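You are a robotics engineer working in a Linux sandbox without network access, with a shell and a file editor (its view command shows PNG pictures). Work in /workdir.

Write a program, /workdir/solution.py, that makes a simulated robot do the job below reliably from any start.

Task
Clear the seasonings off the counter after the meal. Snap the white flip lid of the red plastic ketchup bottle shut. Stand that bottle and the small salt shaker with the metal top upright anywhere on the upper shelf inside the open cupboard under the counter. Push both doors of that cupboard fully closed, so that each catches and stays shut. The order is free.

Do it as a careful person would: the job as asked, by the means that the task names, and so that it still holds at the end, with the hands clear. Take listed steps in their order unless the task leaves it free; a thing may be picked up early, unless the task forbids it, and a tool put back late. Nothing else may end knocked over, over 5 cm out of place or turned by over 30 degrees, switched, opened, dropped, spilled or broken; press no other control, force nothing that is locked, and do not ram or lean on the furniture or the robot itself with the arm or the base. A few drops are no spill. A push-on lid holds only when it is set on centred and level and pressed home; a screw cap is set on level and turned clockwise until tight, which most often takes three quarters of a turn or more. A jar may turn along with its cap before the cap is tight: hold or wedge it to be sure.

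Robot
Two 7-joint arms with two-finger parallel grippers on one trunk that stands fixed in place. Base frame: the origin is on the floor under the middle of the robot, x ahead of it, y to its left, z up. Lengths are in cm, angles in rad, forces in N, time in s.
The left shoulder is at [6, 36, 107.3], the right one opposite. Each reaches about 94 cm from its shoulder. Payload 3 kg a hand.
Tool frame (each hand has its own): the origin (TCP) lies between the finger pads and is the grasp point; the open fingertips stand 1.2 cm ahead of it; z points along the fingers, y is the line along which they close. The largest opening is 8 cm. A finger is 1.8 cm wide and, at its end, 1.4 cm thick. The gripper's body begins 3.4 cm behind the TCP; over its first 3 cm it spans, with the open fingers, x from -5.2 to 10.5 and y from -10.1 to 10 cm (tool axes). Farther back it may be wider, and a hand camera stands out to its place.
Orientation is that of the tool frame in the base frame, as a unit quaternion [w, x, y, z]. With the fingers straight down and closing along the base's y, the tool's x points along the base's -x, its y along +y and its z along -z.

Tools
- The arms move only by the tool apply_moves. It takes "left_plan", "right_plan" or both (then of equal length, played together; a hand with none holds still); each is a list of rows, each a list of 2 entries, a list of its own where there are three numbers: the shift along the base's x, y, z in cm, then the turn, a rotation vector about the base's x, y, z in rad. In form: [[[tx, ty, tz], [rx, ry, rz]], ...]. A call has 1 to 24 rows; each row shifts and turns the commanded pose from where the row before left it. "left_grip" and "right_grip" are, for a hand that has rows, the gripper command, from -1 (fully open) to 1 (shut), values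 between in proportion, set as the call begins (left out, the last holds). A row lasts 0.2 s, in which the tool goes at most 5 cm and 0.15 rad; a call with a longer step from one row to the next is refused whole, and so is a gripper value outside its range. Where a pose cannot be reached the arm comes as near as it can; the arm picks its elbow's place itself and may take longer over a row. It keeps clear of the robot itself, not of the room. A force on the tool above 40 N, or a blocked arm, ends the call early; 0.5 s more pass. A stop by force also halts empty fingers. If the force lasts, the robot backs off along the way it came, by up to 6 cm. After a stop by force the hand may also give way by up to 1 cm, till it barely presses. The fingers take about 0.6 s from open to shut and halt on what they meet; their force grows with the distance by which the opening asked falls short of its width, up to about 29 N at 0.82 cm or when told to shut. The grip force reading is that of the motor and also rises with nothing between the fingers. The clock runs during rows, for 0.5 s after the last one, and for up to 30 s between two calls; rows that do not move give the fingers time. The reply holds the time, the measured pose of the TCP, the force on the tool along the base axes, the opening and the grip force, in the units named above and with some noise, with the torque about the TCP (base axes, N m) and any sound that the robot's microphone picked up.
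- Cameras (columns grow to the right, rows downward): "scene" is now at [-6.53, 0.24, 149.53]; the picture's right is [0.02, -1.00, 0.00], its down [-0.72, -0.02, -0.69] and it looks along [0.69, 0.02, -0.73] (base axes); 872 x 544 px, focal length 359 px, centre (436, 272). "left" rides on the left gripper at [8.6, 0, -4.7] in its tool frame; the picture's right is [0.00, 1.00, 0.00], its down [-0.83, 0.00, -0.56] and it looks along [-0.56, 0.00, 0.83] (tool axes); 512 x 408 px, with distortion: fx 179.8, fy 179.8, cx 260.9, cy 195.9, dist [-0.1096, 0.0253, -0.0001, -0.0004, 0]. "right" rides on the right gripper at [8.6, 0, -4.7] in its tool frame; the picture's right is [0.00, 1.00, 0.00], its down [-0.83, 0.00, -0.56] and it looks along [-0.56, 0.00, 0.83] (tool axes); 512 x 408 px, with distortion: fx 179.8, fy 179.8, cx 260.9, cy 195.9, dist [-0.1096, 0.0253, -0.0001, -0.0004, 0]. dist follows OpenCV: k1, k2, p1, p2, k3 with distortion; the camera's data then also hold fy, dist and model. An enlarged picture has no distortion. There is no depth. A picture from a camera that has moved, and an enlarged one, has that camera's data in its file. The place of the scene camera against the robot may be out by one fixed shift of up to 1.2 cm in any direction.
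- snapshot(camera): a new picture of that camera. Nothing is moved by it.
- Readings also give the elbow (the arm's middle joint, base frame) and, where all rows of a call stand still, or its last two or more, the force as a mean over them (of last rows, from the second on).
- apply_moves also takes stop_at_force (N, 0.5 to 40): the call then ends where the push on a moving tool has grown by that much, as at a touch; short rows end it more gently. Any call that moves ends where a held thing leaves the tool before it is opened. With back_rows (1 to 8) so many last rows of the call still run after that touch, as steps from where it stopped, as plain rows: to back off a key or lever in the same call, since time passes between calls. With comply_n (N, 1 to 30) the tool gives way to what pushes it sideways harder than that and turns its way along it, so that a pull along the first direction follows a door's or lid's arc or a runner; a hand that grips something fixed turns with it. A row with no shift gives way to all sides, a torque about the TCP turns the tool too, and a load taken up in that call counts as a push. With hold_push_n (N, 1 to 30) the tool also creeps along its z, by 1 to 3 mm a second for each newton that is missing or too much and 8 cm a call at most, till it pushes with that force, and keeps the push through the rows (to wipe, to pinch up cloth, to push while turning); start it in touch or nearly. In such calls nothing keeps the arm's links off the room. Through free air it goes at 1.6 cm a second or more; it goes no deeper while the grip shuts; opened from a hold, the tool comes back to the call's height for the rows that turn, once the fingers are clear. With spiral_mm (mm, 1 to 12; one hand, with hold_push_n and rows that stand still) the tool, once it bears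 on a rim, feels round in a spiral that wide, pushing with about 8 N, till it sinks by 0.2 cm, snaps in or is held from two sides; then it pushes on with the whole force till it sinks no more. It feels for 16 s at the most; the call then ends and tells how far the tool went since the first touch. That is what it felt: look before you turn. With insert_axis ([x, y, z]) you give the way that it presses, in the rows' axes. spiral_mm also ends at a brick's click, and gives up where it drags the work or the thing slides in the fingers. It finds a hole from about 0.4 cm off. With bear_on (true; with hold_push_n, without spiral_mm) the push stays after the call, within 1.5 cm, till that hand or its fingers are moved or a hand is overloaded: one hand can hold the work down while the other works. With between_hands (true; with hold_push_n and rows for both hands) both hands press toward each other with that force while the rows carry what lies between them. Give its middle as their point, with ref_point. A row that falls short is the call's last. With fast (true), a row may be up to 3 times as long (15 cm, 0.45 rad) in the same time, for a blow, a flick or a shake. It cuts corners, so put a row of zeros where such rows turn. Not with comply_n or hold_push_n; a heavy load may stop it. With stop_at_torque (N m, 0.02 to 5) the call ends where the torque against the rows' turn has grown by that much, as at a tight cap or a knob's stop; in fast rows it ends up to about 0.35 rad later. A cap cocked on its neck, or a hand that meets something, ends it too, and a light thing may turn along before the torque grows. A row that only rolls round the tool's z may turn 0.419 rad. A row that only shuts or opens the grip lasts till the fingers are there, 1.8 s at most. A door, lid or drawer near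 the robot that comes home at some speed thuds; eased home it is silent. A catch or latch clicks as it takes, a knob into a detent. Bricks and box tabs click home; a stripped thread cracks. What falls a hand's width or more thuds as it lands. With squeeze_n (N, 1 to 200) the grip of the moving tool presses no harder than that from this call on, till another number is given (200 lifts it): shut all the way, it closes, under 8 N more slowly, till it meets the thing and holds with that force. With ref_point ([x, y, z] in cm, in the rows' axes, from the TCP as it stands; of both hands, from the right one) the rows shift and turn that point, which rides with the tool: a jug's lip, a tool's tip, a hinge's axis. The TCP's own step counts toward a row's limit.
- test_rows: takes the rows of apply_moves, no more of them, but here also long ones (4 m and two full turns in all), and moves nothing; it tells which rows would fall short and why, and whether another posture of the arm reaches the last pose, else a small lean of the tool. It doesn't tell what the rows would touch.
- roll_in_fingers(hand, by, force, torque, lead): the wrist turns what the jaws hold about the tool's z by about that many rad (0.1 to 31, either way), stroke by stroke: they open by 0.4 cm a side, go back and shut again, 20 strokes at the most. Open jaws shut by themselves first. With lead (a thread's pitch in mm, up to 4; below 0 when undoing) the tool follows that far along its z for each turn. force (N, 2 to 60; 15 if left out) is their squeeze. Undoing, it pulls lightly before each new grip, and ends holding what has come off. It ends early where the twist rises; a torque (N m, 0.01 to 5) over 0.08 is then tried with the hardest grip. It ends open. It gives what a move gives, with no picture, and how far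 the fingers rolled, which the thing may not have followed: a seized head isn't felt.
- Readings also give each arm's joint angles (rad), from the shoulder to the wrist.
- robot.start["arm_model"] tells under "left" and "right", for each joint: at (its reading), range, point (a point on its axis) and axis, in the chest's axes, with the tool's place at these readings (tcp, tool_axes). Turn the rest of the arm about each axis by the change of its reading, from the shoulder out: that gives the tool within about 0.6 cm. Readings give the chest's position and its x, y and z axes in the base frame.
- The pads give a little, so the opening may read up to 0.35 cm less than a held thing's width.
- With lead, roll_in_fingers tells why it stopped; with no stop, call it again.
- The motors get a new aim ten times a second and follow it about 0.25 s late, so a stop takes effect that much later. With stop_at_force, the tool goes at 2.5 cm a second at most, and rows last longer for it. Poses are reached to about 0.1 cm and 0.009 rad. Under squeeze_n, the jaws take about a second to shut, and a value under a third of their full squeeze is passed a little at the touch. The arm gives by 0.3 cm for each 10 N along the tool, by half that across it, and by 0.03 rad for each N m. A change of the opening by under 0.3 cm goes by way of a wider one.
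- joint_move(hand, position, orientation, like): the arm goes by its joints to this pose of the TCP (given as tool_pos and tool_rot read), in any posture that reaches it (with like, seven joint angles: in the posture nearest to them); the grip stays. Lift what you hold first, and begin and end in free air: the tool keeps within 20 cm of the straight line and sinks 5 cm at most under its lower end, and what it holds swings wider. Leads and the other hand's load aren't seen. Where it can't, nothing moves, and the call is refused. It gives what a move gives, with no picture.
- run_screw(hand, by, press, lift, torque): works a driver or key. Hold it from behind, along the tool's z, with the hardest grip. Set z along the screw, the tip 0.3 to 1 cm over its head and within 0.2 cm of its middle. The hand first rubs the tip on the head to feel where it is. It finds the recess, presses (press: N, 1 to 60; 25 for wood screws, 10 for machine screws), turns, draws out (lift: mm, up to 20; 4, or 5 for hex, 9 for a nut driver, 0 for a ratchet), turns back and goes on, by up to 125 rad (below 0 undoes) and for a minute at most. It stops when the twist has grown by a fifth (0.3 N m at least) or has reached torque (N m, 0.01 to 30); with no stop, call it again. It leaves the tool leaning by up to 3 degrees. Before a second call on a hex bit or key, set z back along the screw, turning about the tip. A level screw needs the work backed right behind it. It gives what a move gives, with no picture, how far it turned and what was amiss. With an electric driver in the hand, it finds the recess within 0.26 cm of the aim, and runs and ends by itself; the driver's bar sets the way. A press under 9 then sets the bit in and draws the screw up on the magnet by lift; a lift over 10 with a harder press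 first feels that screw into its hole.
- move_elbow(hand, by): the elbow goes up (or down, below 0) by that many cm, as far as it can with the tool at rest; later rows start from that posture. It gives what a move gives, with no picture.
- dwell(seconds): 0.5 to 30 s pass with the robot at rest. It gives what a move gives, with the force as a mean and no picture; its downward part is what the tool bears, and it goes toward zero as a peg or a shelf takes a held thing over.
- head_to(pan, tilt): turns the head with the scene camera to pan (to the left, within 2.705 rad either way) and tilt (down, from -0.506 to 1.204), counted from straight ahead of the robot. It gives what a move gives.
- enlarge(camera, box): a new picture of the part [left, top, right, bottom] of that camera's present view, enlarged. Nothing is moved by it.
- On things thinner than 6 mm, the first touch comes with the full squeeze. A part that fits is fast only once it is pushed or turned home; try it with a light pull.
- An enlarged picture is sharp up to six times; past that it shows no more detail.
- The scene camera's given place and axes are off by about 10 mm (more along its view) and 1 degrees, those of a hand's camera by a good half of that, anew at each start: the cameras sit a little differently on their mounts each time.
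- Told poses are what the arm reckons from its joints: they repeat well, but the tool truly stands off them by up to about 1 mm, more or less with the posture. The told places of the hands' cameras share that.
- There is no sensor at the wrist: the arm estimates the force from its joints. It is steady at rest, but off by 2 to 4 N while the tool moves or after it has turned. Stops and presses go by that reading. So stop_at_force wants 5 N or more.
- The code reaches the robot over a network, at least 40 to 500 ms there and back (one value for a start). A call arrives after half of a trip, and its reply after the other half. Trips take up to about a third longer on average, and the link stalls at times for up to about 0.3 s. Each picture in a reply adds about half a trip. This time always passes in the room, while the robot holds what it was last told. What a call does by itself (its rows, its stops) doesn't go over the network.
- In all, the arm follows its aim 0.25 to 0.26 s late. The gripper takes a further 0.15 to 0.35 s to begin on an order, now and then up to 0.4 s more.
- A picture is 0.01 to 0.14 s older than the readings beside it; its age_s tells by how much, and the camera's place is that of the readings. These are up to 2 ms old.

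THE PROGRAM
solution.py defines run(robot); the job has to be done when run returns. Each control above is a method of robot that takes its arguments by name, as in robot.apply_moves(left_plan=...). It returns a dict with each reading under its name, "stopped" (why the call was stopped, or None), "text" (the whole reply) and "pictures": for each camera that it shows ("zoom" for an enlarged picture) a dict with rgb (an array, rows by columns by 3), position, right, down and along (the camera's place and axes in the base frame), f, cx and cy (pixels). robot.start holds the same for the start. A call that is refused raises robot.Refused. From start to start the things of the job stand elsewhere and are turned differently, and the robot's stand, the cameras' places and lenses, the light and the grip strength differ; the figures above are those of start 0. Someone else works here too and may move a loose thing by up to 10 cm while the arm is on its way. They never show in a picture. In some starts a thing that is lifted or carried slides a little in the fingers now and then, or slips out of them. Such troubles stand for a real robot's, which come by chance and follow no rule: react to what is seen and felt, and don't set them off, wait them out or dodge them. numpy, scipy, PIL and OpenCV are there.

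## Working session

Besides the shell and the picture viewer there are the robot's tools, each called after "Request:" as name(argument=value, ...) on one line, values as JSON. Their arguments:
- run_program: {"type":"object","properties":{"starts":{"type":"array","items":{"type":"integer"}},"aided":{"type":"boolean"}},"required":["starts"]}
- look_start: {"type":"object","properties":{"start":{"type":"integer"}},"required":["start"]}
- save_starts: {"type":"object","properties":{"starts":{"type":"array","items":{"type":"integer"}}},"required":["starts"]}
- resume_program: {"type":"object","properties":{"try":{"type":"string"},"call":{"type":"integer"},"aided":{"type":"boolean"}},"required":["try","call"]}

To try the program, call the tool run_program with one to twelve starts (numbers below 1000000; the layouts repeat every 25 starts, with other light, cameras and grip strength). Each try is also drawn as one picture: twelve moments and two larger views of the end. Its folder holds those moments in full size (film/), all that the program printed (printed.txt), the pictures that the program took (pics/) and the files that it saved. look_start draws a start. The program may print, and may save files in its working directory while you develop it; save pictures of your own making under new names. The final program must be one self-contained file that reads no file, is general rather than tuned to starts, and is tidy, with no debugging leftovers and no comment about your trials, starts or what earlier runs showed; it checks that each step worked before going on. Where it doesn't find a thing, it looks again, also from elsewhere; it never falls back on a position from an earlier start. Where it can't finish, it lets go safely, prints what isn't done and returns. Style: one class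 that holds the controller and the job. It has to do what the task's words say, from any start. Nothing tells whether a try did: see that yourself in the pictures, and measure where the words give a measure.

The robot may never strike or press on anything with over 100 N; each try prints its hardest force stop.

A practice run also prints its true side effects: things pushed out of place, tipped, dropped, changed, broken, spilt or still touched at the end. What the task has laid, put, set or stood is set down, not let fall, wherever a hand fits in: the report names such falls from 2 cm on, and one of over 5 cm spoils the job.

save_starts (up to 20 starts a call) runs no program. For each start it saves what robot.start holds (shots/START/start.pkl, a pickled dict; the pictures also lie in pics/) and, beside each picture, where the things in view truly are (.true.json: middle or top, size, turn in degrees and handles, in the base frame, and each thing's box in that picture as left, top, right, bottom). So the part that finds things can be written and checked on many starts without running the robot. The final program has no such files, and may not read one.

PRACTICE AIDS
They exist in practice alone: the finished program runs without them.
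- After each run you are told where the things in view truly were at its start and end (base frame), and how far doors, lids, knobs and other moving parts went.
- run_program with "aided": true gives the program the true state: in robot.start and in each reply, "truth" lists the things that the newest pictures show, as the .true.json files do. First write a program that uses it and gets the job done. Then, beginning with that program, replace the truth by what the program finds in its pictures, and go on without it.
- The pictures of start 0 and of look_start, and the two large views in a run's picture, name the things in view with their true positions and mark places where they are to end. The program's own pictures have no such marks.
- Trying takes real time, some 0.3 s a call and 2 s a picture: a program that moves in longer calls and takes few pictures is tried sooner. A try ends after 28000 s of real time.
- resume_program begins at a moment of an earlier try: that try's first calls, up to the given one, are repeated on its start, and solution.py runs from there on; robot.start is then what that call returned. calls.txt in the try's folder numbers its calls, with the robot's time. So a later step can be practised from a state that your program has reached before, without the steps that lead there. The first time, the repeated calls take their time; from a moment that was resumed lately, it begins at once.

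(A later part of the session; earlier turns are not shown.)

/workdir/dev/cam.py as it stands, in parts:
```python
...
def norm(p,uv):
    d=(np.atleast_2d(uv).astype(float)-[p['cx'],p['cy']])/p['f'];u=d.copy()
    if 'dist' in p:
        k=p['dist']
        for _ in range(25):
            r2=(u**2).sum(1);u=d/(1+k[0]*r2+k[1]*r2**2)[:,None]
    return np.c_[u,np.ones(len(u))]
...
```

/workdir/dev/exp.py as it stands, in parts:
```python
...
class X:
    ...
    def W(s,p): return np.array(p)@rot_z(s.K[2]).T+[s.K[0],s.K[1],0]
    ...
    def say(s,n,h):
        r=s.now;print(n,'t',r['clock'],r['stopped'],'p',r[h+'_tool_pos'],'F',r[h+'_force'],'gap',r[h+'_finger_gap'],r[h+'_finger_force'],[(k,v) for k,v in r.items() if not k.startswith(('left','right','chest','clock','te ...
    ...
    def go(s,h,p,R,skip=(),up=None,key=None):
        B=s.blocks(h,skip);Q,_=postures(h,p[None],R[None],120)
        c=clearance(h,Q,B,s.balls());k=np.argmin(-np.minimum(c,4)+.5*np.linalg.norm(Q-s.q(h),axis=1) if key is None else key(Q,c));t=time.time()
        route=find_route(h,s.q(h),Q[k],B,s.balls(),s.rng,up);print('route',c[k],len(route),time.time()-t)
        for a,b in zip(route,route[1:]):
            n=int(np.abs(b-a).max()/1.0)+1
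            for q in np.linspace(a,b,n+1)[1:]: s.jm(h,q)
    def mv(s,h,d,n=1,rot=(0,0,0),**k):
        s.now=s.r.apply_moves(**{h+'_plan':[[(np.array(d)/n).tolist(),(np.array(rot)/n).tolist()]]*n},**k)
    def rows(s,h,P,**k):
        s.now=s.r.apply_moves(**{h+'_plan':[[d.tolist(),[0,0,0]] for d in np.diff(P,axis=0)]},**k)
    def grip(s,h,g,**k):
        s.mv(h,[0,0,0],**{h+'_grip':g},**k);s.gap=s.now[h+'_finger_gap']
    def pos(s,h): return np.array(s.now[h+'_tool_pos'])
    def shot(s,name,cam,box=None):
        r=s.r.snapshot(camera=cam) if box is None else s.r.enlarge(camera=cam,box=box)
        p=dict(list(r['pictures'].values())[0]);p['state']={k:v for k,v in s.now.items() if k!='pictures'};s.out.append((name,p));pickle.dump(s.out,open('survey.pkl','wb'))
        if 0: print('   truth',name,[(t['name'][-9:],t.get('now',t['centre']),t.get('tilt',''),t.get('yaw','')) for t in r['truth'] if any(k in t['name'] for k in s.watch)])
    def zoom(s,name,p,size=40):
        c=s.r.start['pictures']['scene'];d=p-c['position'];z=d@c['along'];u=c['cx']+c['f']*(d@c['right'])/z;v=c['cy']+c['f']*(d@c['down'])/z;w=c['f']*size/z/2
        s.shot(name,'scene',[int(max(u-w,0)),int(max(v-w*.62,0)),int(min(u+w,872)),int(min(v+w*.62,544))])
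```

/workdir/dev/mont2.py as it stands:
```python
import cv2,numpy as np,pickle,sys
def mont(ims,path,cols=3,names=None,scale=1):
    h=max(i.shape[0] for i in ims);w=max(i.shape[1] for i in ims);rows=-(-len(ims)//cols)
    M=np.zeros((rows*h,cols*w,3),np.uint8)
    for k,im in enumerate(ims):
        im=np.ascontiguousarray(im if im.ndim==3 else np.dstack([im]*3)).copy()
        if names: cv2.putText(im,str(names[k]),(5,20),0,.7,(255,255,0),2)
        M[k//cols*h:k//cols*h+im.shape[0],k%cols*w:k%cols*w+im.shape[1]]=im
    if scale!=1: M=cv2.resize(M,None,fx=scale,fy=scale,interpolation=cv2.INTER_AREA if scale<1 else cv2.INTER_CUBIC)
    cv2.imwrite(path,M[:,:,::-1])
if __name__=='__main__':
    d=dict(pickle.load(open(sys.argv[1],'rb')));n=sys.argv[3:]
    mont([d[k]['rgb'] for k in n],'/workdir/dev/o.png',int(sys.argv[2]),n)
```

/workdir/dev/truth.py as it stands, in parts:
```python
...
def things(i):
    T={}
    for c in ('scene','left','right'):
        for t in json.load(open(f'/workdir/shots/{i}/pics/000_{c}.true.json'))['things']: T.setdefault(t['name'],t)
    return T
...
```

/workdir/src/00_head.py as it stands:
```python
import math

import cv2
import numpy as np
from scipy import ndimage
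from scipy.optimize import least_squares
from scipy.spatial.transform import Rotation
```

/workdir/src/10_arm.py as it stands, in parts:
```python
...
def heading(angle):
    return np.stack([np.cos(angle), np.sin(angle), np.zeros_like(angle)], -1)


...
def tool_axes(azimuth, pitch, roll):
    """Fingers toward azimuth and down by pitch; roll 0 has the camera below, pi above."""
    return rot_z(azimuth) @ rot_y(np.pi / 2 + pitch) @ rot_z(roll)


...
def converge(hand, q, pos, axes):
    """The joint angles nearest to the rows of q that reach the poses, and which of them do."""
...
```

View /workdir/start0/pics/000_scene.png

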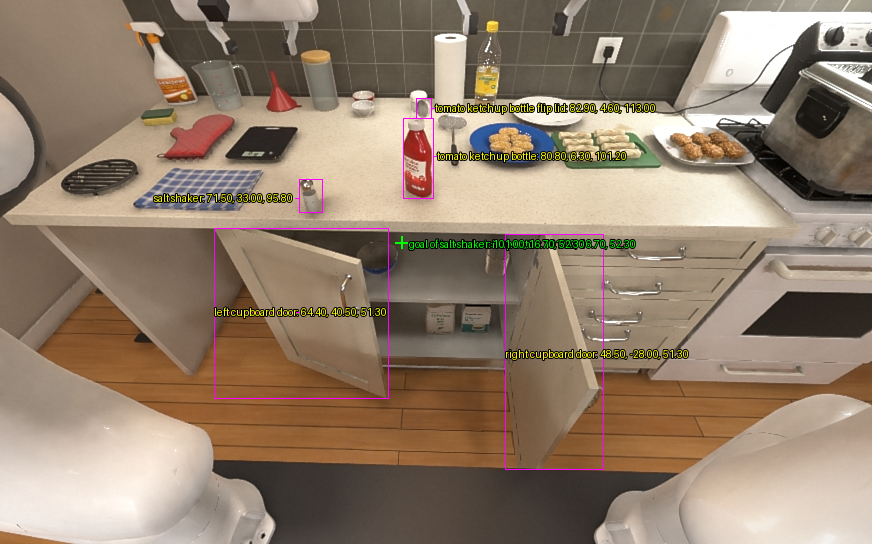

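```bash
cd /workdir; python3 dev/truth.py; cat shots/0/pics/000_scene.true.json | head -c 3500; cat dev/t6.py
```

```text
 0 yaw    -0 base [-71.3 -16.7] shL [-65.3  19.3] shR [-65.3 -52.7] B [  9.5 -10.4]  -129 S [ 0.2 16.3] dB 80 86 dS 66 95 cam [-77.8 -16.4] 150
 1 yaw    45 base [-51.3  33.3] shL [-21.6  54.5] shR [-72.5   3.6] B [24.2  3.1]     3 S [25.0 -7.7] dB 69 97 dS 78 98 cam [-21.7 -89.8] 172
 2 yaw    -0 base [-61.3  13.3] shL [-55.3  49.3] shR [-55.3 -22.7] B [20.6 -5.7]    43 S [ 11.7 -11.5] dB 94 78 dS 90 68 cam [-14.3 -91.5] 173
 3 yaw    -0 base [-66.3 -21.7] shL [-60.3  14.3] shR [-60.3 -57.7] B [20.8 -8.1]  -104 S [30.3 -1.5] dB 84 95 dS 92 107 cam [-73.6 -18.3] 149
 4 yaw    45 base [-61.3  33.3] shL [-31.6  54.5] shR [-82.5   3.6] B [33.6  6.9]    33 S [23.3  9.3] dB 81 116 dS 71 106 cam [ -32.5 -115.2] 194
 5 yaw    -0 base [-61.3  13.3] shL [-55.3  49.3] shR [-55.3 -22.7] B [ 0.1 10.9]    57 S [20.0  2.4] dB 67 65 dS 89 79 cam [-65.2 -97.3] 194
 6 yaw    -0 base [-66.3 -11.7] shL [-60.3  24.3] shR [-60.3 -47.7] B [17.4 -2.6]  -151 S [17.3 11.6] dB 82 90 dS 79 98 cam [-73.4  -9.7] 149
 7 yaw   -45 base [-86.3 -11.6] shL [-107.5   18.1] shR [-56.6 -32.9] B [16.3  3.3]   -86 S [ 12.3 -17.2] dB 125 81 dS 125 71 cam [ -76.4 -102.9] 191
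 8 yaw    -0 base [-71.3  23.3] shL [-65.3  59.3] shR [-65.3 -12.7] B [ 8.2 25.6]   -75 S [20.2 -5.6] dB 81 83 dS 107 86 cam [-56.6 -85.2] 154
 9 yaw    45 base [-81.3  -6.6] shL [-51.6  14.6] shR [-102.5  -36.3] B [ 12.2 -13.3]   142 S [16.7  4.8] dB 70 117 dS 69 126 cam [ -86.9 -105.6] 180
10 yaw    -0 base [-66.3 -21.7] shL [-60.3  14.3] shR [-60.3 -57.7] B [  2.2 -11.6]   159 S [-0.7 -2.4] dB 68 78 dS 62 81 cam [ -44.4 -140.4] 223
11 yaw    45 base [-56.3  38.3] shL [-26.6  59.5] shR [-77.5   8.6] B [29.1  9.1]   133 S [ 5.1 13.9] dB 75 107 dS 56 83 cam [ -20.0 -100.0] 160
12 yaw    -0 base [-66.3 -31.8] shL [-60.3   4.2] shR [-60.3 -67.8] B [25.8 -9.9]     1 S [13.1 -4.2] dB 87 104 dS 74 97 cam [-26.9 -93.8] 165
13 yaw    -0 base [-71.3 -16.7] shL [-65.3  19.3] shR [-65.3 -52.7] B [ 7.9 24.4]   142 S [20.5  9.3] dB 73 106 dS 86 106 cam [-29.4 -94.5] 215
14 yaw    45 base [-51.3  33.3] shL [-21.6  54.5] shR [-72.5   3.6] B [30.2  5.0]    40 S [  8.4 -28.8] dB 72 103 dS 89 87 cam [ -90.6 -139.1] 194
15 yaw    -0 base [-61.3  13.3] shL [-55.3  49.3] shR [-55.3 -22.7] B [28.6 22.8]    53 S [  5.4 -30.9] dB 88 95 dS 101 61 cam [ -23.3 -118.4] 194
16 yaw    90 base [-71.3  33.3] shL [-35.3  27.3] shR [-107.3   27.3] B [ 14.4 -11.6]     6 S [21.5  0.3] dB 63 128 dS 63 132 cam [-148.2 -112.3] 192
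17 yaw    45 base [-56.3  28.3] shL [-26.6  49.5] shR [-77.5  -1.4] B [13.3 30.3]  -153 S [27.9  1.5] dB 44 96 dS 73 105 cam [-60.5  34.5] 149
18 yaw    45 base [-76.3 -11.6] shL [-46.6   9.5] shR [-97.5 -41.3] B [-0.4 -2.9]   -74 S [  2.6 -29.8] dB 48 104 dS 63 101 cam [ -37.7 -110.2] 135
19 yaw    45 base [-46.3  48.3] shL [-16.6  69.5] shR [-67.5  18.6] B [14.8 20.3]    62 S [22.7 -9.1] dB 58 82 dS 88 94 cam [ -71.5 -101.5] 185
20 yaw    -0 base [-66.3  28.4] shL [-60.3  64.3] shR [-60.3  -7.6] B [23.9 23.0]  -135 S [ 9.2 16.4] dB 94 90 dS 84 74 cam [-74.0  23.8] 149
21 yaw    -0 base [-66.3 -31.7] shL [-60.3   4.3] shR [-60.3 -67.7] B [  8.7 -16.1]    -3 S [  0.0 -24.2] dB 72 86 dS 67 74 cam [ -42.9 -137.2] 227
22 yaw    45 base [-81.3  -6.7] shL [-51.6  14.5] shR [-102.5  -36.4] B [15.0  3.4]   -43 S [ 12.9 -11.6] dB 68 124 dS 70 118 cam [ -86.4 -105.3] 181
23 yaw    -0 base [-56.3  18.4] shL [-50.3  54.4] shR [-50.3 -17.6] B [25.1 18.6]    98 S [  5.2 -10.0] dB 83 84 dS 85 56 cam [ -46.4 -119.7] 181
24 yaw    -0 base [-76.3   8.3] shL [-70.3  44.3] shR [-70.3 -27.7] B [ 3.7 29.4]   129 S [  7.0 -23.4] dB 75 93 dS 103 77 cam [-63.5 -93.6] 199
{"time_s": 0.0, "things": [{"name": "tomato ketchup bottle flip lid", "centre": [82.9, 4.6, 113.0], "handles": [[82.9, 4.6, 115.2]], "moves": "turns", "axis": [0.63, 0.78, 0.0], "pivot": [82.4, 5.0, 111.1], "now": 100.0, "shut_open": [0.0, 150.0], "box": [416, 98, 431, 118]}, {"name": "tomato ketchup bottle", "centre": [80.8, 6.3, 101.2], "size": [8.2, 5.2, 19.5], "yaw": -129.0, "tilt": 0, "foot_top_z": [91.4, 110.9], "box": [403, 118, 433, 198]}, {"name": "top cupboard shelf", "top": [101.0, 16.7, 52.3], "size": [87.0, 52.4], "yaw": -90.0}, {"name": "salt shaker", "centre": [71.5, 33.0, 95.8], "size": [4.2, 4.2, 8.8], "yaw": 22.0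, "tilt": 0, "foot_top_z": [91.4, 100.2], "box": [299, 179, 322, 212]}, {"name": "left cupboard door", "centre": [64.4, 40.5, 51.3], "handles": [[53.2, 24.2, 75.2]], "moves": "turns", "axis": [0.0, 0.0, -1.0], "pivot": [71.3, 62.2, 51.2], "now": 20.0, "shut_open": [0.0, 108.0], "box": [214, 228, 388, 398]}, {"name": "right cupboard door", "centre": [48.5, -28.0, 51.3], "handles": [[29.4, -32.9, 75.2]], "moves": "turns", "axis": [0.0, 0.0, 1.0], "pivot": [71.3, -28.9, 51.2], "now": 90.0, "shut_open": [0.0, 108.0], "box": [505, 234, 603, 469]}]}import pickle,sys,itertools,time; sys.path.insert(0,'dev')
from col import *
from truth import *
np.set_printoptions(precision=1,suppress=True,linewidth=200)
def ikb(h,p,R,n=40,m=0.1):
    q7=np.tile(np.linspace(LO[6]+m,HI[6]-m,n),len(p));idx=np.repeat(np.arange(len(p)),n);R=R[idx];p=p[idx];R6=R@rz(-q7*SG[h][6])
    d=SH[h]-(p-20.7*R[:,:,2]+8.8*R6[:,:,0]);L=np.linalg.norm(d,axis=1)
    a,b=np.hypot(31.6,8.25),np.hypot(38.4,8.25);c=(L**2-a*a-b*b)/(2*a*b)
    k=abs(c)<.985;q7,idx,R6,d,c=q7[k],idx[k],R6[k],d[k],c[k]
    q4=np.arccos(c)+np.arctan2(8.25,31.6)+np.arctan2(8.25,38.4)
    v4=np.array([8.25,0,-38.4])+ry(-q4)@np.array([-8.25,0,-31.6]);v6=np.einsum('nji,nj->ni',R6,d)
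    s5=-v6[:,1]/v4[:,0];ok=(abs(s5)<1);out=[];I=[]
    for q5 in (np.arcsin(np.clip(s5,-1,1)),np.pi-np.arcsin(np.clip(s5,-1,1))):
        q6=np.arctan2(v4[:,0]*np.cos(q5),v4[:,2])-np.arctan2(v6[:,0],v6[:,2])
        R3=R6@ry(-q6)@rz(-q5)@ry(-q4)
        for s in (1,):
            q2=s*np.arccos(np.clip(R3[:,2,2],-1,1));q1=np.arctan2(s*R3[:,1,2],s*R3[:,0,2]);q3=np.arctan2(s*R3[:,2,1],-s*R3[:,2,0])
            Q=np.stack([q1,q2,q3,q4,q5,q6,q7*SG[h][6]],1)*SG[h];mid=(LO+HI)/2
            Q=(Q-mid+np.pi)%(2*np.pi)-np.pi+mid;g=ok&np.all((Q>=LO+m-1e-9)&(Q<=HI-m+1e-9),1)
            out.append(Q[g]);I.append(idx[g])
    return np.vstack(out),np.concatenate(I)
def tool(az,pitch,flip): return rz(az)@ry(np.pi/2+pitch)@rz(flip*np.pi)   # flip 0: camera under
if __name__=='__main__':
  for i in (0,1,4,11,17,19,2,20,7,9,16):
    T=things(i);o,th=kframe(T);o3=np.r_[o,0]
    for ang in (20,0,55):
      B=kitchen(o,th)+door(o,th,1,np.radians(ang))+door(o,th,-1,np.pi/2)+[mk(o,th,*b) for b in[((13,21),(-41,-33),(52,62)),((9.5,24),(-1.5,13),(52,59.5)),((8,28),(18,39),(52,57))]]
      line=f'{i:2d} door {ang:2d} '
      for h in SH:
        for name,z,rad in(('B',52.3+18.3,4),('S',52.3+7,2)):
            G=np.array(list(itertools.product([8.5 if name=='B' else 7.5],[-28,-24,-20,-16,-12,-8]+([-4,15] if name=='S' else []),np.radians(range(-60,61,10)),np.radians([5,15,25,35,45,55]),[0,1])))
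            p=o3+np.c_[G[:,:2],np.full(len(G),z+1)]@rz(th).T;R=tool(G[:,2]+th,G[:,3],G[:,4])
            Q,I=ikb(h,p,R)
            if not len(Q): line+=f' | {h[0]}{name} none'+' '*28;continue
            C,r=spheres(h,Q,6);d=(boxdist(C[:,5:-4],B+SELF[:1])-r[5:-4]).min(1);s=''
            for f in (0,1):
                m=G[I,4]==f
                if not m.any() or d[m].max()<0: s+=' '*16;continue
                k=np.argmax(np.where(m,d,-9));g=G[I[k]];s+=f' {d[k]:4.1f}({g[1]:3.0f},{np.degrees(g[2]):3.0f},{np.degrees(g[3]):2.0f})'
            line+=f' | {h[0]}{name}'+s
      print(line)
```

```bash
cd /workdir; cat >> dev/exp.py <<'EOF'
    def follow(s,h,P,R,**k):
        q=s.q(h)[None];p0=s.pos(h);R0=Rotation.from_quat(np.roll(s.now[h+'_tool_rot'],-1)).as_matrix();rows=[]
        for p,r in zip(P,R):
            rows.append([(p-p0).tolist(),Rotation.from_matrix(r@R0.T).as_rotvec().tolist()]);p0,R0=p,r;q,_=converge(h,q,p[None],r[None])
        s.now=s.r.apply_moves(**{h+'_plan':rows},**k);print('   dq',s.q(h)-q[0],'q',s.q(h))
    def doorpose(s,d,a,rad,z,off,rel,pitch,roll):
        # off>0: outside the outer face
        yaw=s.K[2]-d*a;n=heading(np.array(yaw));along=-d*heading(np.array(yaw+np.pi/2))
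        R=tool_axes(yaw+rel,pitch,roll);c=np.array([[sx*.9,sy*1.4,1.2] for sx in(-1,1) for sy in (-1,1)])@R.T
        return s.W([0,d*45.55,z])+along*rad-n*(off+(c@n).max()),R
EOF
cat > solution.py <<'EOF'
exec(open('/workdir/dev/exp.py').read())
def run(robot):
    x=X(robot,23);h='right';x.watch=('door',);rad=np.radians
    x.grip(h,1)
    def pose(a,off=0): return x.doorpose(-1,rad(a),30,84,off,rad(-a*.4),rad(55),np.pi)
    p,R=pose(90,3);x.go(h,p+[0,0,7],R);x.follow(h,[p+[0,0,3.5],p],[R,R]);x.say('down',h)
    for A in (np.arange(90,79,-2),np.arange(78,69,-2),np.arange(68,59,-2),np.arange(57,30,-3),np.arange(30,7,-3),[7,6,5],[4],[3],[2]):
        x.follow(h,*zip(*[pose(a) for a in A]));x.say(f'a {A[-1]}',h)
        if x.now['stopped']: x.shot('stop','scene');return
    x.mv(h,heading(np.array(x.K[2]))*2.5,12,stop_at_force=12);x.say('press',h)
    x.mv(h,-heading(np.array(x.K[2]))*4,2);x.say('back',h);x.shot('a',h);x.shot('s','scene')
EOF
```

```text
(no output)
```

Request:
run_program(starts=[23], aided=true)

```text
start 23: the program ran to its end; ended at 10 s after 7 calls; force stops 1, the hardest at 40 N; side effects: cupboard door2 is still touched; picture: runs/008_start23/film.png
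truly, at the start (base frame, cm): tomato ketchup bottle flip lid middle [78.7, -0.2, 113.0], turned to 100.0 degrees (shut 0.0, open 150.0); tomato ketchup bottle middle [81.4, 0.2, 101.2], turned 98.0 degrees; salt shaker middle [61.5, -28.4, 95.8], turned -38.0 degrees; left cupboard door middle [49.3, 5.5, 51.3], turned to 20.0 degrees (shut 0.0, open 108.0); right cupboard door middle [33.5, -63.0, 51.3], turned to 90.0 degrees (shut 0.0, open 108.0)
truly, at the end (base frame, cm): tomato ketchup bottle flip lid middle [78.7, -0.2, 113.0], turned to 100.0 degrees (shut 0.0, open 150.0); tomato ketchup bottle middle [81.4, 0.2, 101.2], turned 98.0 degrees; salt shaker middle [61.5, -28.4, 95.8], turned -38.0 degrees; left cupboard door middle [49.3, 5.5, 51.3], turned to 20.0 degrees (shut 0.0, open 108.0); right cupboard door middle [34.7, -56.4, 51.3], turned to 73.2 degrees (shut 0.0, open 108.0)
truly, parts that move: tomato ketchup bottle flip lid turns from 0 (shut) to 150 (open) degrees: 100 at the start, 100 to 100 on the way, 100 at the end; left cupboard door turns from 0 (shut) to 108 (open) degrees: 20 at the start, 20 to 20 on the way, 20 at the end; right cupboard door turns from 0 (shut) to 108 (open) degrees: 90 at the start, 73.2 to 90 on the way, 73.2 at the end
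route 4.657521724700928 2 0.002306699752807617
   dq [-0.06 -0.05  0.06  0.01 -0.04 -0.04  0.03] q [-0.14  0.39 -1.04  2.48  0.95  1.13  0.27]
down t 6.6 None p [26.25, -68.82, 84.02] F [-3.8, 2.5, 0.5] gap 0.0 24.6 [] [('oard door', 20.0, ''), ('oard door', 90.0, '')]
   dq [-0.03  0.    0.03 -0.    0.01  0.    0.  ] q [ 0.07  0.04 -1.15  2.77  0.9   0.82  0.44]
a 80 t 8.4 None p [26.52, -60.61, 83.94] F [-3.9, 2.2, 1.5] gap 0.0 24.5 [] [('oard door', 20.0, ''), ('oard door', 76.9, '')]
   dq [ 0.01  0.06 -0.06 -0.07 -0.1   0.1  -0.  ] q [ 0.09 -0.14 -1.14  2.88  0.79  0.66  0.61]
a 70 t 10.1 stopped in row 5 (right hand): the force on the tool passed its limit at 40 N (the readings are from after the stop); the commanded pose is now the measured one p [26.96, -57.55, 84.33] F [-4.1, 2.0, 1.3] gap 0.06 0.1 [('stops so far', '1, the hardest at 40 N')] [('oard door', 20.0, ''), ('oard door', 73.2, '')]
```

View /workdir/runs/008_start23/film.png

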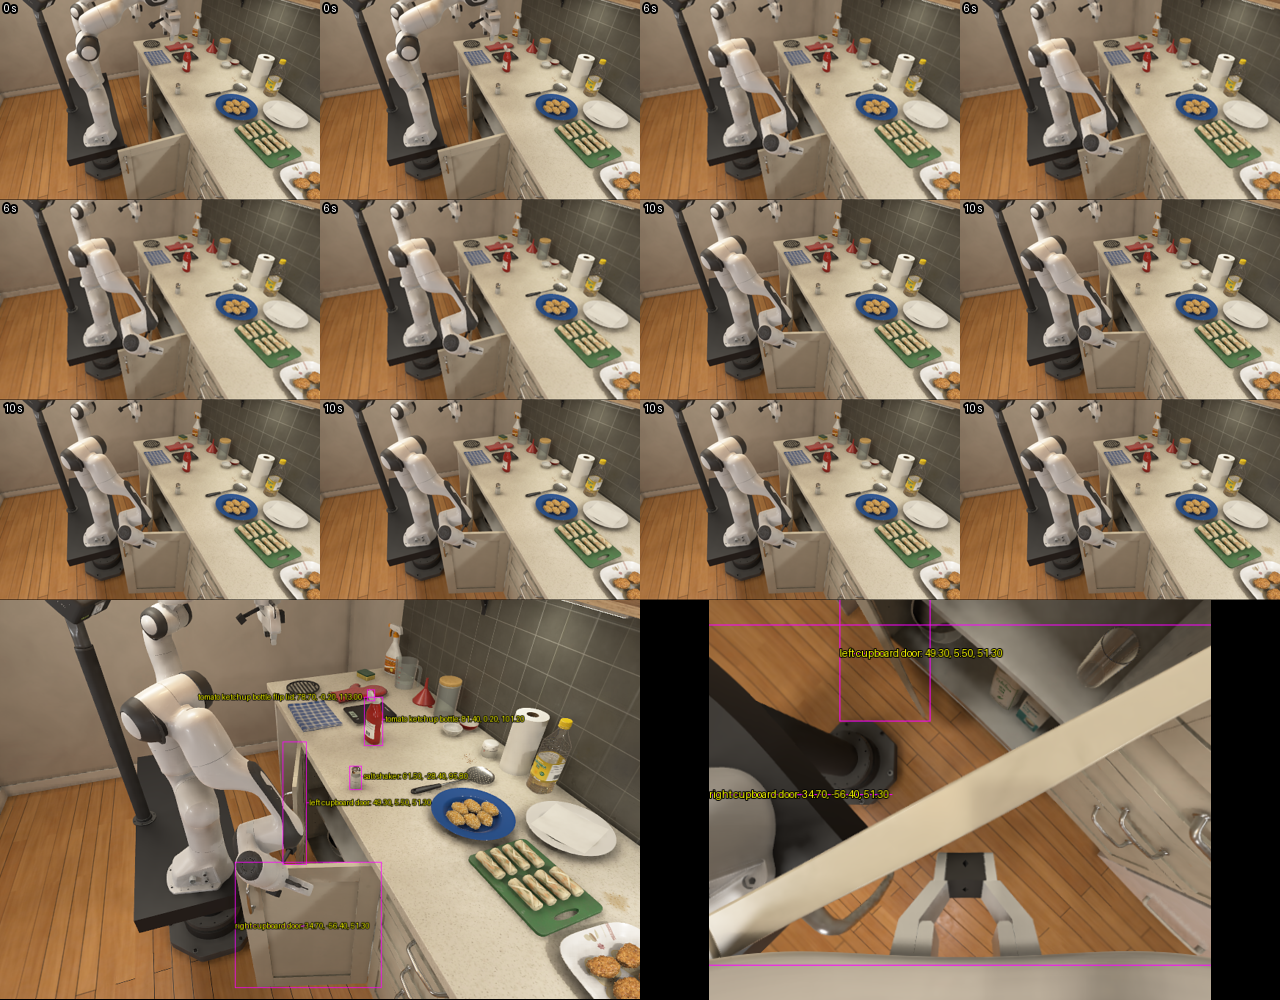

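```bash
cd /workdir; ls runs/008_start23/film runs/008_start23/pics; python3 - <<'EOF'
import cv2,glob,sys
sys.path.insert(0,'dev')
from mont2 import mont
f=sorted(glob.glob('runs/008_start23/pics/*scene.png'))[-1]
a=cv2.imread(f)[:,:,::-1];print(a.shape)
cv2.imwrite('dev/o.png',cv2.resize(a[250:544,130:480],None,fx=3,fy=3,interpolation=cv2.INTER_CUBIC)[:,:,::-1])
EOF
```

```text
runs/008_start23/film:
00_0s.png
01_0s.png
02_6s.png
03_6s.png
04_6s.png
05_6s.png
06_10s.png
07_10s.png
08_10s.png
09_10s.png
10_10s.png
11_10s.png

runs/008_start23/pics:
000_left.json
000_left.png
000_right.json
000_right.png
000_scene.json
000_scene.png
008_scene.json
008_scene.png
(544, 872, 3)
```

View /workdir/dev/o.png

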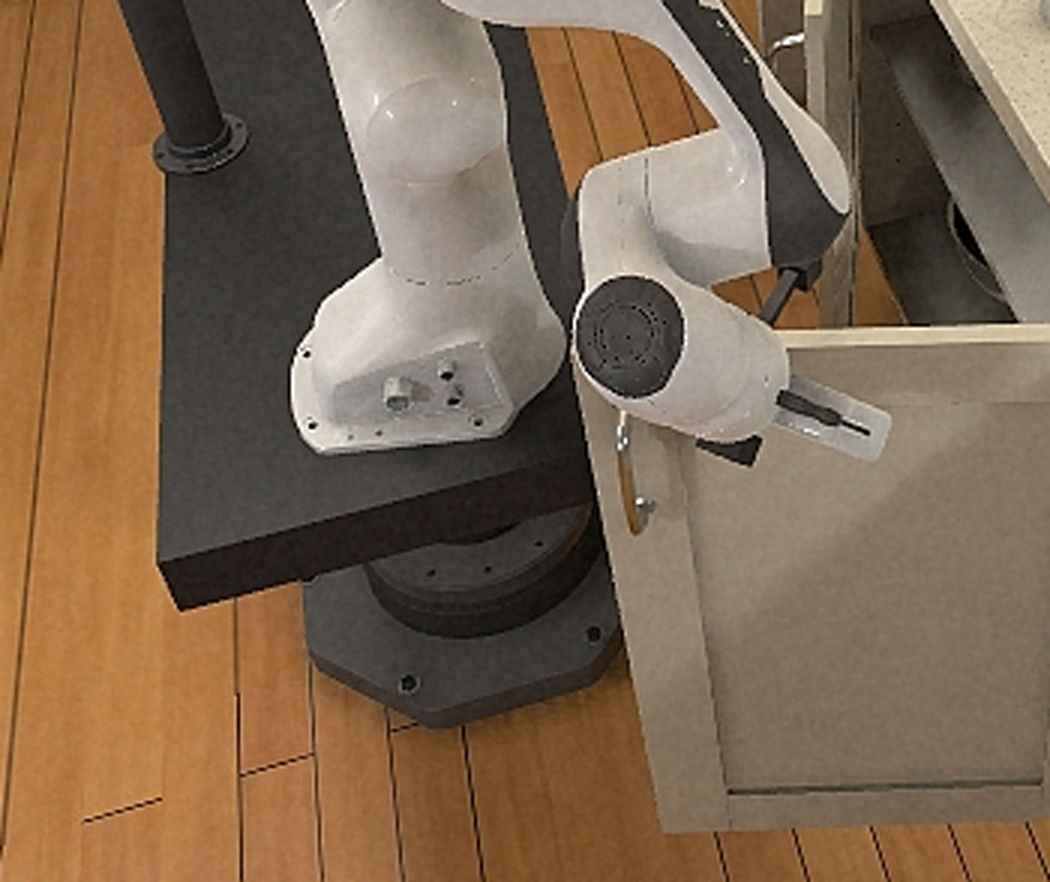

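```bash
cd /workdir; cat >> dev/exp.py <<'EOF'
def layout(robot):
    c=[t['centre'] for t in robot.start['truth'] if t['name']=='tomato ketchup bottle'][0]
    return int(np.argmin([np.linalg.norm(np.array(things(i)['tomato ketchup bottle']['centre'])-c) for i in range(25)]))
EOF
cat > solution.py <<'EOF'
exec(open('/workdir/dev/exp.py').read())
def run(robot):
    x=X(robot,layout(robot));h='right';x.watch=('right cup',);rad=np.radians
    x.grip(h,1)
    def pose(a,off=0): return x.doorpose(-1,rad(a),22,83,off,rad(-a*.15),rad(62 if a>40 else 22+a),np.pi)
    p,R=pose(90,2);x.go(h,p+[0,0,7],R);x.follow(h,[p+[0,0,3.5],p],[R,R]);x.say('down',h)
    for A in (np.arange(90,83,-2),np.arange(82,69,-1),np.arange(68,59,-1)):
        x.follow(h,*zip(*[pose(a) for a in A]),stop_at_force=12);x.say(f'a {A[-1]}',h)
        if x.now['stopped']:
            a=[t['now'] for t in x.now['truth'] if t['name']=='right cupboard door'][0];x.doors[-1]=rad(a)
            x.mv(h,-2*R[:,2],2);x.mv(h,[0,0,12],4)
            c=np.array([17,-48.3,74.]);x.shot('top0',h)
            x.go(h,c+[14,8,26],tool_axes(rad(30),rad(90),0.));x.shot('top',h);x.zoom('z',c,30)
            return
    for A in (np.arange(57,30,-3),np.arange(30,7,-3),[7,6,5],[4],[3],[2]):
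        x.follow(h,*zip(*[pose(a) for a in A]));x.say(f'a {A[-1]}',h)
        if x.now['stopped']: x.shot('stop','scene');return
    x.mv(h,heading(np.array(x.K[2]))*2.5,12,stop_at_force=12);x.say('press',h)
    x.mv(h,-heading(np.array(x.K[2]))*4,2);x.say('back',h);x.shot('a',h);x.shot('s','scene')
EOF
```

```text
(no output)
```

Request:
run_program(starts=[23,2,7], aided=true)

```text
start 23: the program ran to its end; ended at 18 s after 12 calls; force stops 0; side effects: none; picture: runs/009_start23/film.png
truly, at the start (base frame, cm): tomato ketchup bottle flip lid middle [78.7, -0.2, 113.0], turned to 100.0 degrees (shut 0.0, open 150.0); tomato ketchup bottle middle [81.4, 0.2, 101.2], turned 98.0 degrees; salt shaker middle [61.5, -28.4, 95.8], turned -38.0 degrees; left cupboard door middle [49.3, 5.5, 51.3], turned to 20.0 degrees (shut 0.0, open 108.0); right cupboard door middle [33.5, -63.0, 51.3], turned to 90.0 degrees (shut 0.0, open 108.0)
truly, at the end (base frame, cm): tomato ketchup bottle flip lid middle [78.7, -0.2, 113.0], turned to 100.0 degrees (shut 0.0, open 150.0); tomato ketchup bottle middle [81.4, 0.2, 101.2], turned 98.0 degrees; top cupboard shelf top [86.0, -18.3, 52.3], turned -90.0 degrees; salt shaker middle [61.5, -28.4, 95.8], turned -38.0 degrees; left cupboard door middle [49.3, 5.5, 51.3], turned to 20.0 degrees (shut 0.0, open 108.0); right cupboard door middle [34.7, -56.4, 51.3], turned to 73.2 degrees (shut 0.0, open 108.0)
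truly, parts that move: tomato ketchup bottle flip lid turns from 0 (shut) to 150 (open) degrees: 100 at the start, 100 to 100 on the way, 100 at the end; left cupboard door turns from 0 (shut) to 108 (open) degrees: 20 at the start, 20 to 20 on the way, 20 at the end; right cupboard door turns from 0 (shut) to 108 (open) degrees: 90 at the start, 73.2 to 90 on the way, 73.2 at the end
route 3.183560371398926 2 0.0023262500762939453
   dq [-0.    0.    0.   -0.   -0.01  0.    0.  ] q [-0.6   0.29 -0.34  2.39  0.59  0.91  0.38]
down t 5.0 None p [34.32, -67.56, 82.99] F [-4.1, 2.0, -0.2] gap 0.0 24.2 [] [('oard door', 90.0, '')]
   dq [-0.   -0.    0.    0.    0.   -0.01 -0.01] q [-0.56  0.2  -0.32  2.54  0.68  0.81  0.44]
a 84 t 7.4 None p [34.22, -63.23, 82.99] F [1.7, -1.6, 1.2] gap 0.0 24.6 [] [('oard door', 83.7, '')]
   dq [-0.01  0.02 -0.02 -0.03 -0.05  0.03 -0.02] q [-0.51  0.12 -0.28  2.66  0.83  0.7   0.54]
a 70 t 10.6 stopped in row 12 (right hand): the force on the tool changed by as much as was asked; the commanded pose now lies on the row's line, as far along as the tool got p [34.76, -59.02, 83.01] F [-0.5, -0.3, -0.9] gap 0.0 24.5 [] [('oard door', 73.2, '')]
route 4.777178955078125 2 0.002782583236694336

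start 2: the program crashed; ended at 23 s after 12 calls; force stops 0; side effects: none; picture: runs/009_start2/film.png
truly, at the start (base frame, cm): tomato ketchup bottle flip lid middle [80.0, -17.0, 113.0], turned to 100.0 degrees (shut 0.0, open 150.0); tomato ketchup bottle middle [81.9, -19.0, 101.2], turned 43.0 degrees; salt shaker middle [73.0, -24.8, 95.8], turned -146.0 degrees; left cupboard door middle [54.3, 10.5, 51.3], turned to 20.0 degrees (shut 0.0, open 108.0); right cupboard door middle [38.5, -58.0, 51.3], turned to 90.0 degrees (shut 0.0, open 108.0)
truly, at the end (base frame, cm): tomato ketchup bottle flip lid middle [80.0, -17.0, 113.0], turned to 100.0 degrees (shut 0.0, open 150.0); tomato ketchup bottle middle [81.9, -19.0, 101.2], turned 43.0 degrees; salt shaker middle [73.0, -24.8, 95.8], turned -146.0 degrees; left cupboard door middle [54.3, 10.5, 51.3], turned to 20.0 degrees (shut 0.0, open 108.0); right cupboard door middle [62.2, -36.1, 51.3], turned to 0.0 degrees (shut 0.0, open 108.0); raw chicken nugget middle [90.0, -52.0, 93.3], turned -89.0 degrees; raw chicken nugget middle [94.2, -48.6, 93.3], turned 94.0 degrees; raw chicken nugget middle [94.2, -55.5, 93.3], turned -93.0 degrees; dinner plate middle [96.5, -52.0, 92.6], turned -90.0 degrees
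truly, parts that move: tomato ketchup bottle flip lid turns from 0 (shut) to 150 (open) degrees: 100 at the start, 100 to 100 on the way, 100 at the end; left cupboard door turns from 0 (shut) to 108 (open) degrees: 20 at the start, 20 to 20 on the way, 20 at the end; right cupboard door turns from 0 (shut) to 108 (open) degrees: 90 at the start, 0 to 90 on the way, 0 at the end
route 3.183560371398926 2 0.0017631053924560547
   dq [ 0.08  0.01 -0.08 -0.01  0.03  0.02 -0.02] q [-0.37  0.28 -0.42  2.42  0.71  0.89  0.45]
down t 4.9 None p [39.33, -62.56, 83.05] F [-1.7, 1.3, 1.1] gap 0.0 22.3 [] [('oard door', 90.0, '')]
   dq [-0. -0.  0.  0. -0. -0.  0.] q [-0.31  0.2  -0.38  2.55  0.8   0.78  0.52]
a 84 t 7.6 None p [39.27, -58.15, 83.0] F [0.0, -0.8, 0.7] gap 0.0 22.3 [] [('oard door', 83.8, '')]
   dq [-0. -0. -0.  0.  0. -0. -0.] q [-0.24  0.12 -0.31  2.68  1.02  0.63  0.63]
a 70 t 11.2 None p [40.04, -52.92, 83.0] F [-1.1, -0.5, -1.7] gap 0.0 22.3 [] [('oard door', 70.1, '')]
   dq [ 0.  0.  0. -0. -0. -0. -0.] q [-0.18  0.09 -0.24  2.72  1.23  0.52  0.69]
a 60 t 14.0 None p [41.45, -49.27, 82.94] F [0.2, 0.1, 1.0] gap 0.0 22.6 [] [('oard door', 60.0, '')]
   dq [ 0.   -0.   -0.    0.   -0.01  0.    0.01] q [-0.03  0.16 -0.08  2.62  2.    0.38  0.61]
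a 33 t 16.7 None p [48.06, -41.22, 83.06] F [-0.5, 1.7, 1.9] gap 0.0 22.5 [] [('oard door', 31.1, '')]
   dq [ 0.58  0.07 -0.52  0.02 -0.02  0.06  0.22] q [ 0.63  0.38 -0.63  2.54  2.86  0.78  0.35]
a 9 t 19.4 None p [56.36, -37.44, 83.01] F [0.1, 2.3, 1.0] gap 0.0 23.1 [] [('oard door', 7.1, '')]
   dq [-0.01 -0.04 -0.01  0.02 -0.12 -0.06  0.03] q [ 0.63  0.38 -0.63  2.54  2.86  0.78  0.34]
a 5 t 20.5 None p [56.33, -37.44, 83.01] F [0.4, 2.2, 0.9] gap 0.0 22.4 [('heard', 'click')] [('oard door', 0.0, '')]
   dq [-0.01 -0.05 -0.02  0.03 -0.15 -0.07  0.04] q [ 0.63  0.38 -0.63  2.54  2.86  0.78  0.34]
a 4 t 21.5 None p [56.33, -37.44, 83.01] F [0.4, 2.0, 1.0] gap 0.0 22.4 [] [('oard door', 0.0, '')]
   dq [-0.02 -0.06 -0.02  0.04 -0.18 -0.09  0.04] q [ 0.63  0.38 -0.63  2.54  2.86  0.78  0.34]
a 3 t 22.6 None p [56.33, -37.44, 83.01] F [0.7, 2.0, 0.9] gap 0.0 22.4 [] [('oard door', 0.0, '')]
Traceback (most recent call last):
  File "solution.py", line 16, in run
    x.follow(h,*zip(*[pose(a) for a in A]));x.say(f'a {A[-1]}',h)
    ~~~~~~~~^^^^^^^^^^^^^^^^^^^^^^^^^^^^^^^
  File "<string>", line 54, in follow
Refused: row 1 steps farther than a row can; nothing moved

start 7: the program ran to its end; ended at 16 s after 12 calls; force stops 0; side effects: none; picture: runs/009_start7/film.png
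truly, at the start (base frame, cm): tomato ketchup bottle flip lid middle [85.3, -63.7, 113.0], turned to 100.0 degrees (shut 0.0, open 150.0); tomato ketchup bottle middle [83.2, -61.9, 101.2], turned -131.0 degrees; salt shaker middle [65.8, -73.6, 95.8], turned 33.0 degrees; left cupboard door middle [81.2, -31.0, 51.3], turned to 20.0 degrees (shut 0.0, open 108.0); right cupboard door middle [21.6, -68.2, 51.3], turned to 90.0 degrees (shut 0.0, open 108.0)
truly, at the end (base frame, cm): tomato ketchup bottle flip lid middle [85.3, -63.7, 113.0], turned to 100.0 degrees (shut 0.0, open 150.0); tomato ketchup bottle middle [83.2, -61.9, 101.2], turned -131.0 degrees; top cupboard shelf top [90.3, -73.7, 52.3], turned -135.0 degrees; salt shaker middle [65.8, -73.6, 95.8], turned 33.0 degrees; left cupboard door middle [81.2, -31.0, 51.3], turned to 20.0 degrees (shut 0.0, open 108.0); right cupboard door middle [23.1, -66.9, 51.3], turned to 85.0 degrees (shut 0.0, open 108.0)
truly, parts that move: tomato ketchup bottle flip lid turns from 0 (shut) to 150 (open) degrees: 100 at the start, 100 to 100 on the way, 100 at the end; left cupboard door turns from 0 (shut) to 108 (open) degrees: 20 at the start, 20 to 20 on the way, 20 at the end; right cupboard door turns from 0 (shut) to 108 (open) degrees: 90 at the start, 85 to 90 on the way, 85 at the end
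route 3.1835622787475586 2 0.0020313262939453125
   dq [-0.02 -0.    0.02  0.   -0.   -0.    0.  ] q [-0.64  0.19 -0.69  2.6   0.9   0.79  0.48]
down t 6.2 None p [18.97, -71.97, 83.05] F [0.1, -1.1, -0.2] gap 0.0 24.4 [] [('oard door', 90.0, '')]
   dq [-0.01  0.   -0.01 -0.01 -0.02  0.01 -0.01] q [-0.58  0.12 -0.65  2.69  0.98  0.69  0.56]
a 84 t 8.7 stopped in row 4 (right hand): the force on the tool changed by as much as was asked; the commanded pose now lies on the row's line, as far along as the tool got p [21.65, -69.28, 83.07] F [1.4, -0.6, -1.2] gap 0.0 24.0 [] [('oard door', 85.0, '')]
route 4.777178955078125 2 0.0027494430541992188
```

```bash
cd /workdir; python3 - <<'EOF'
import cv2,pickle,sys
sys.path.insert(0,'dev')
from mont2 import mont
ims=[];n=[]
for r in ('009_start23','009_start7'):
    for k,p in pickle.load(open(f'runs/{r}/survey.pkl','rb')):
        if k!='top0': ims.append(p['rgb']);n.append(r[4:]+k)
mont(ims,'dev/o.png',2,n,0.8)
EOF
```

```text
(no output)
```

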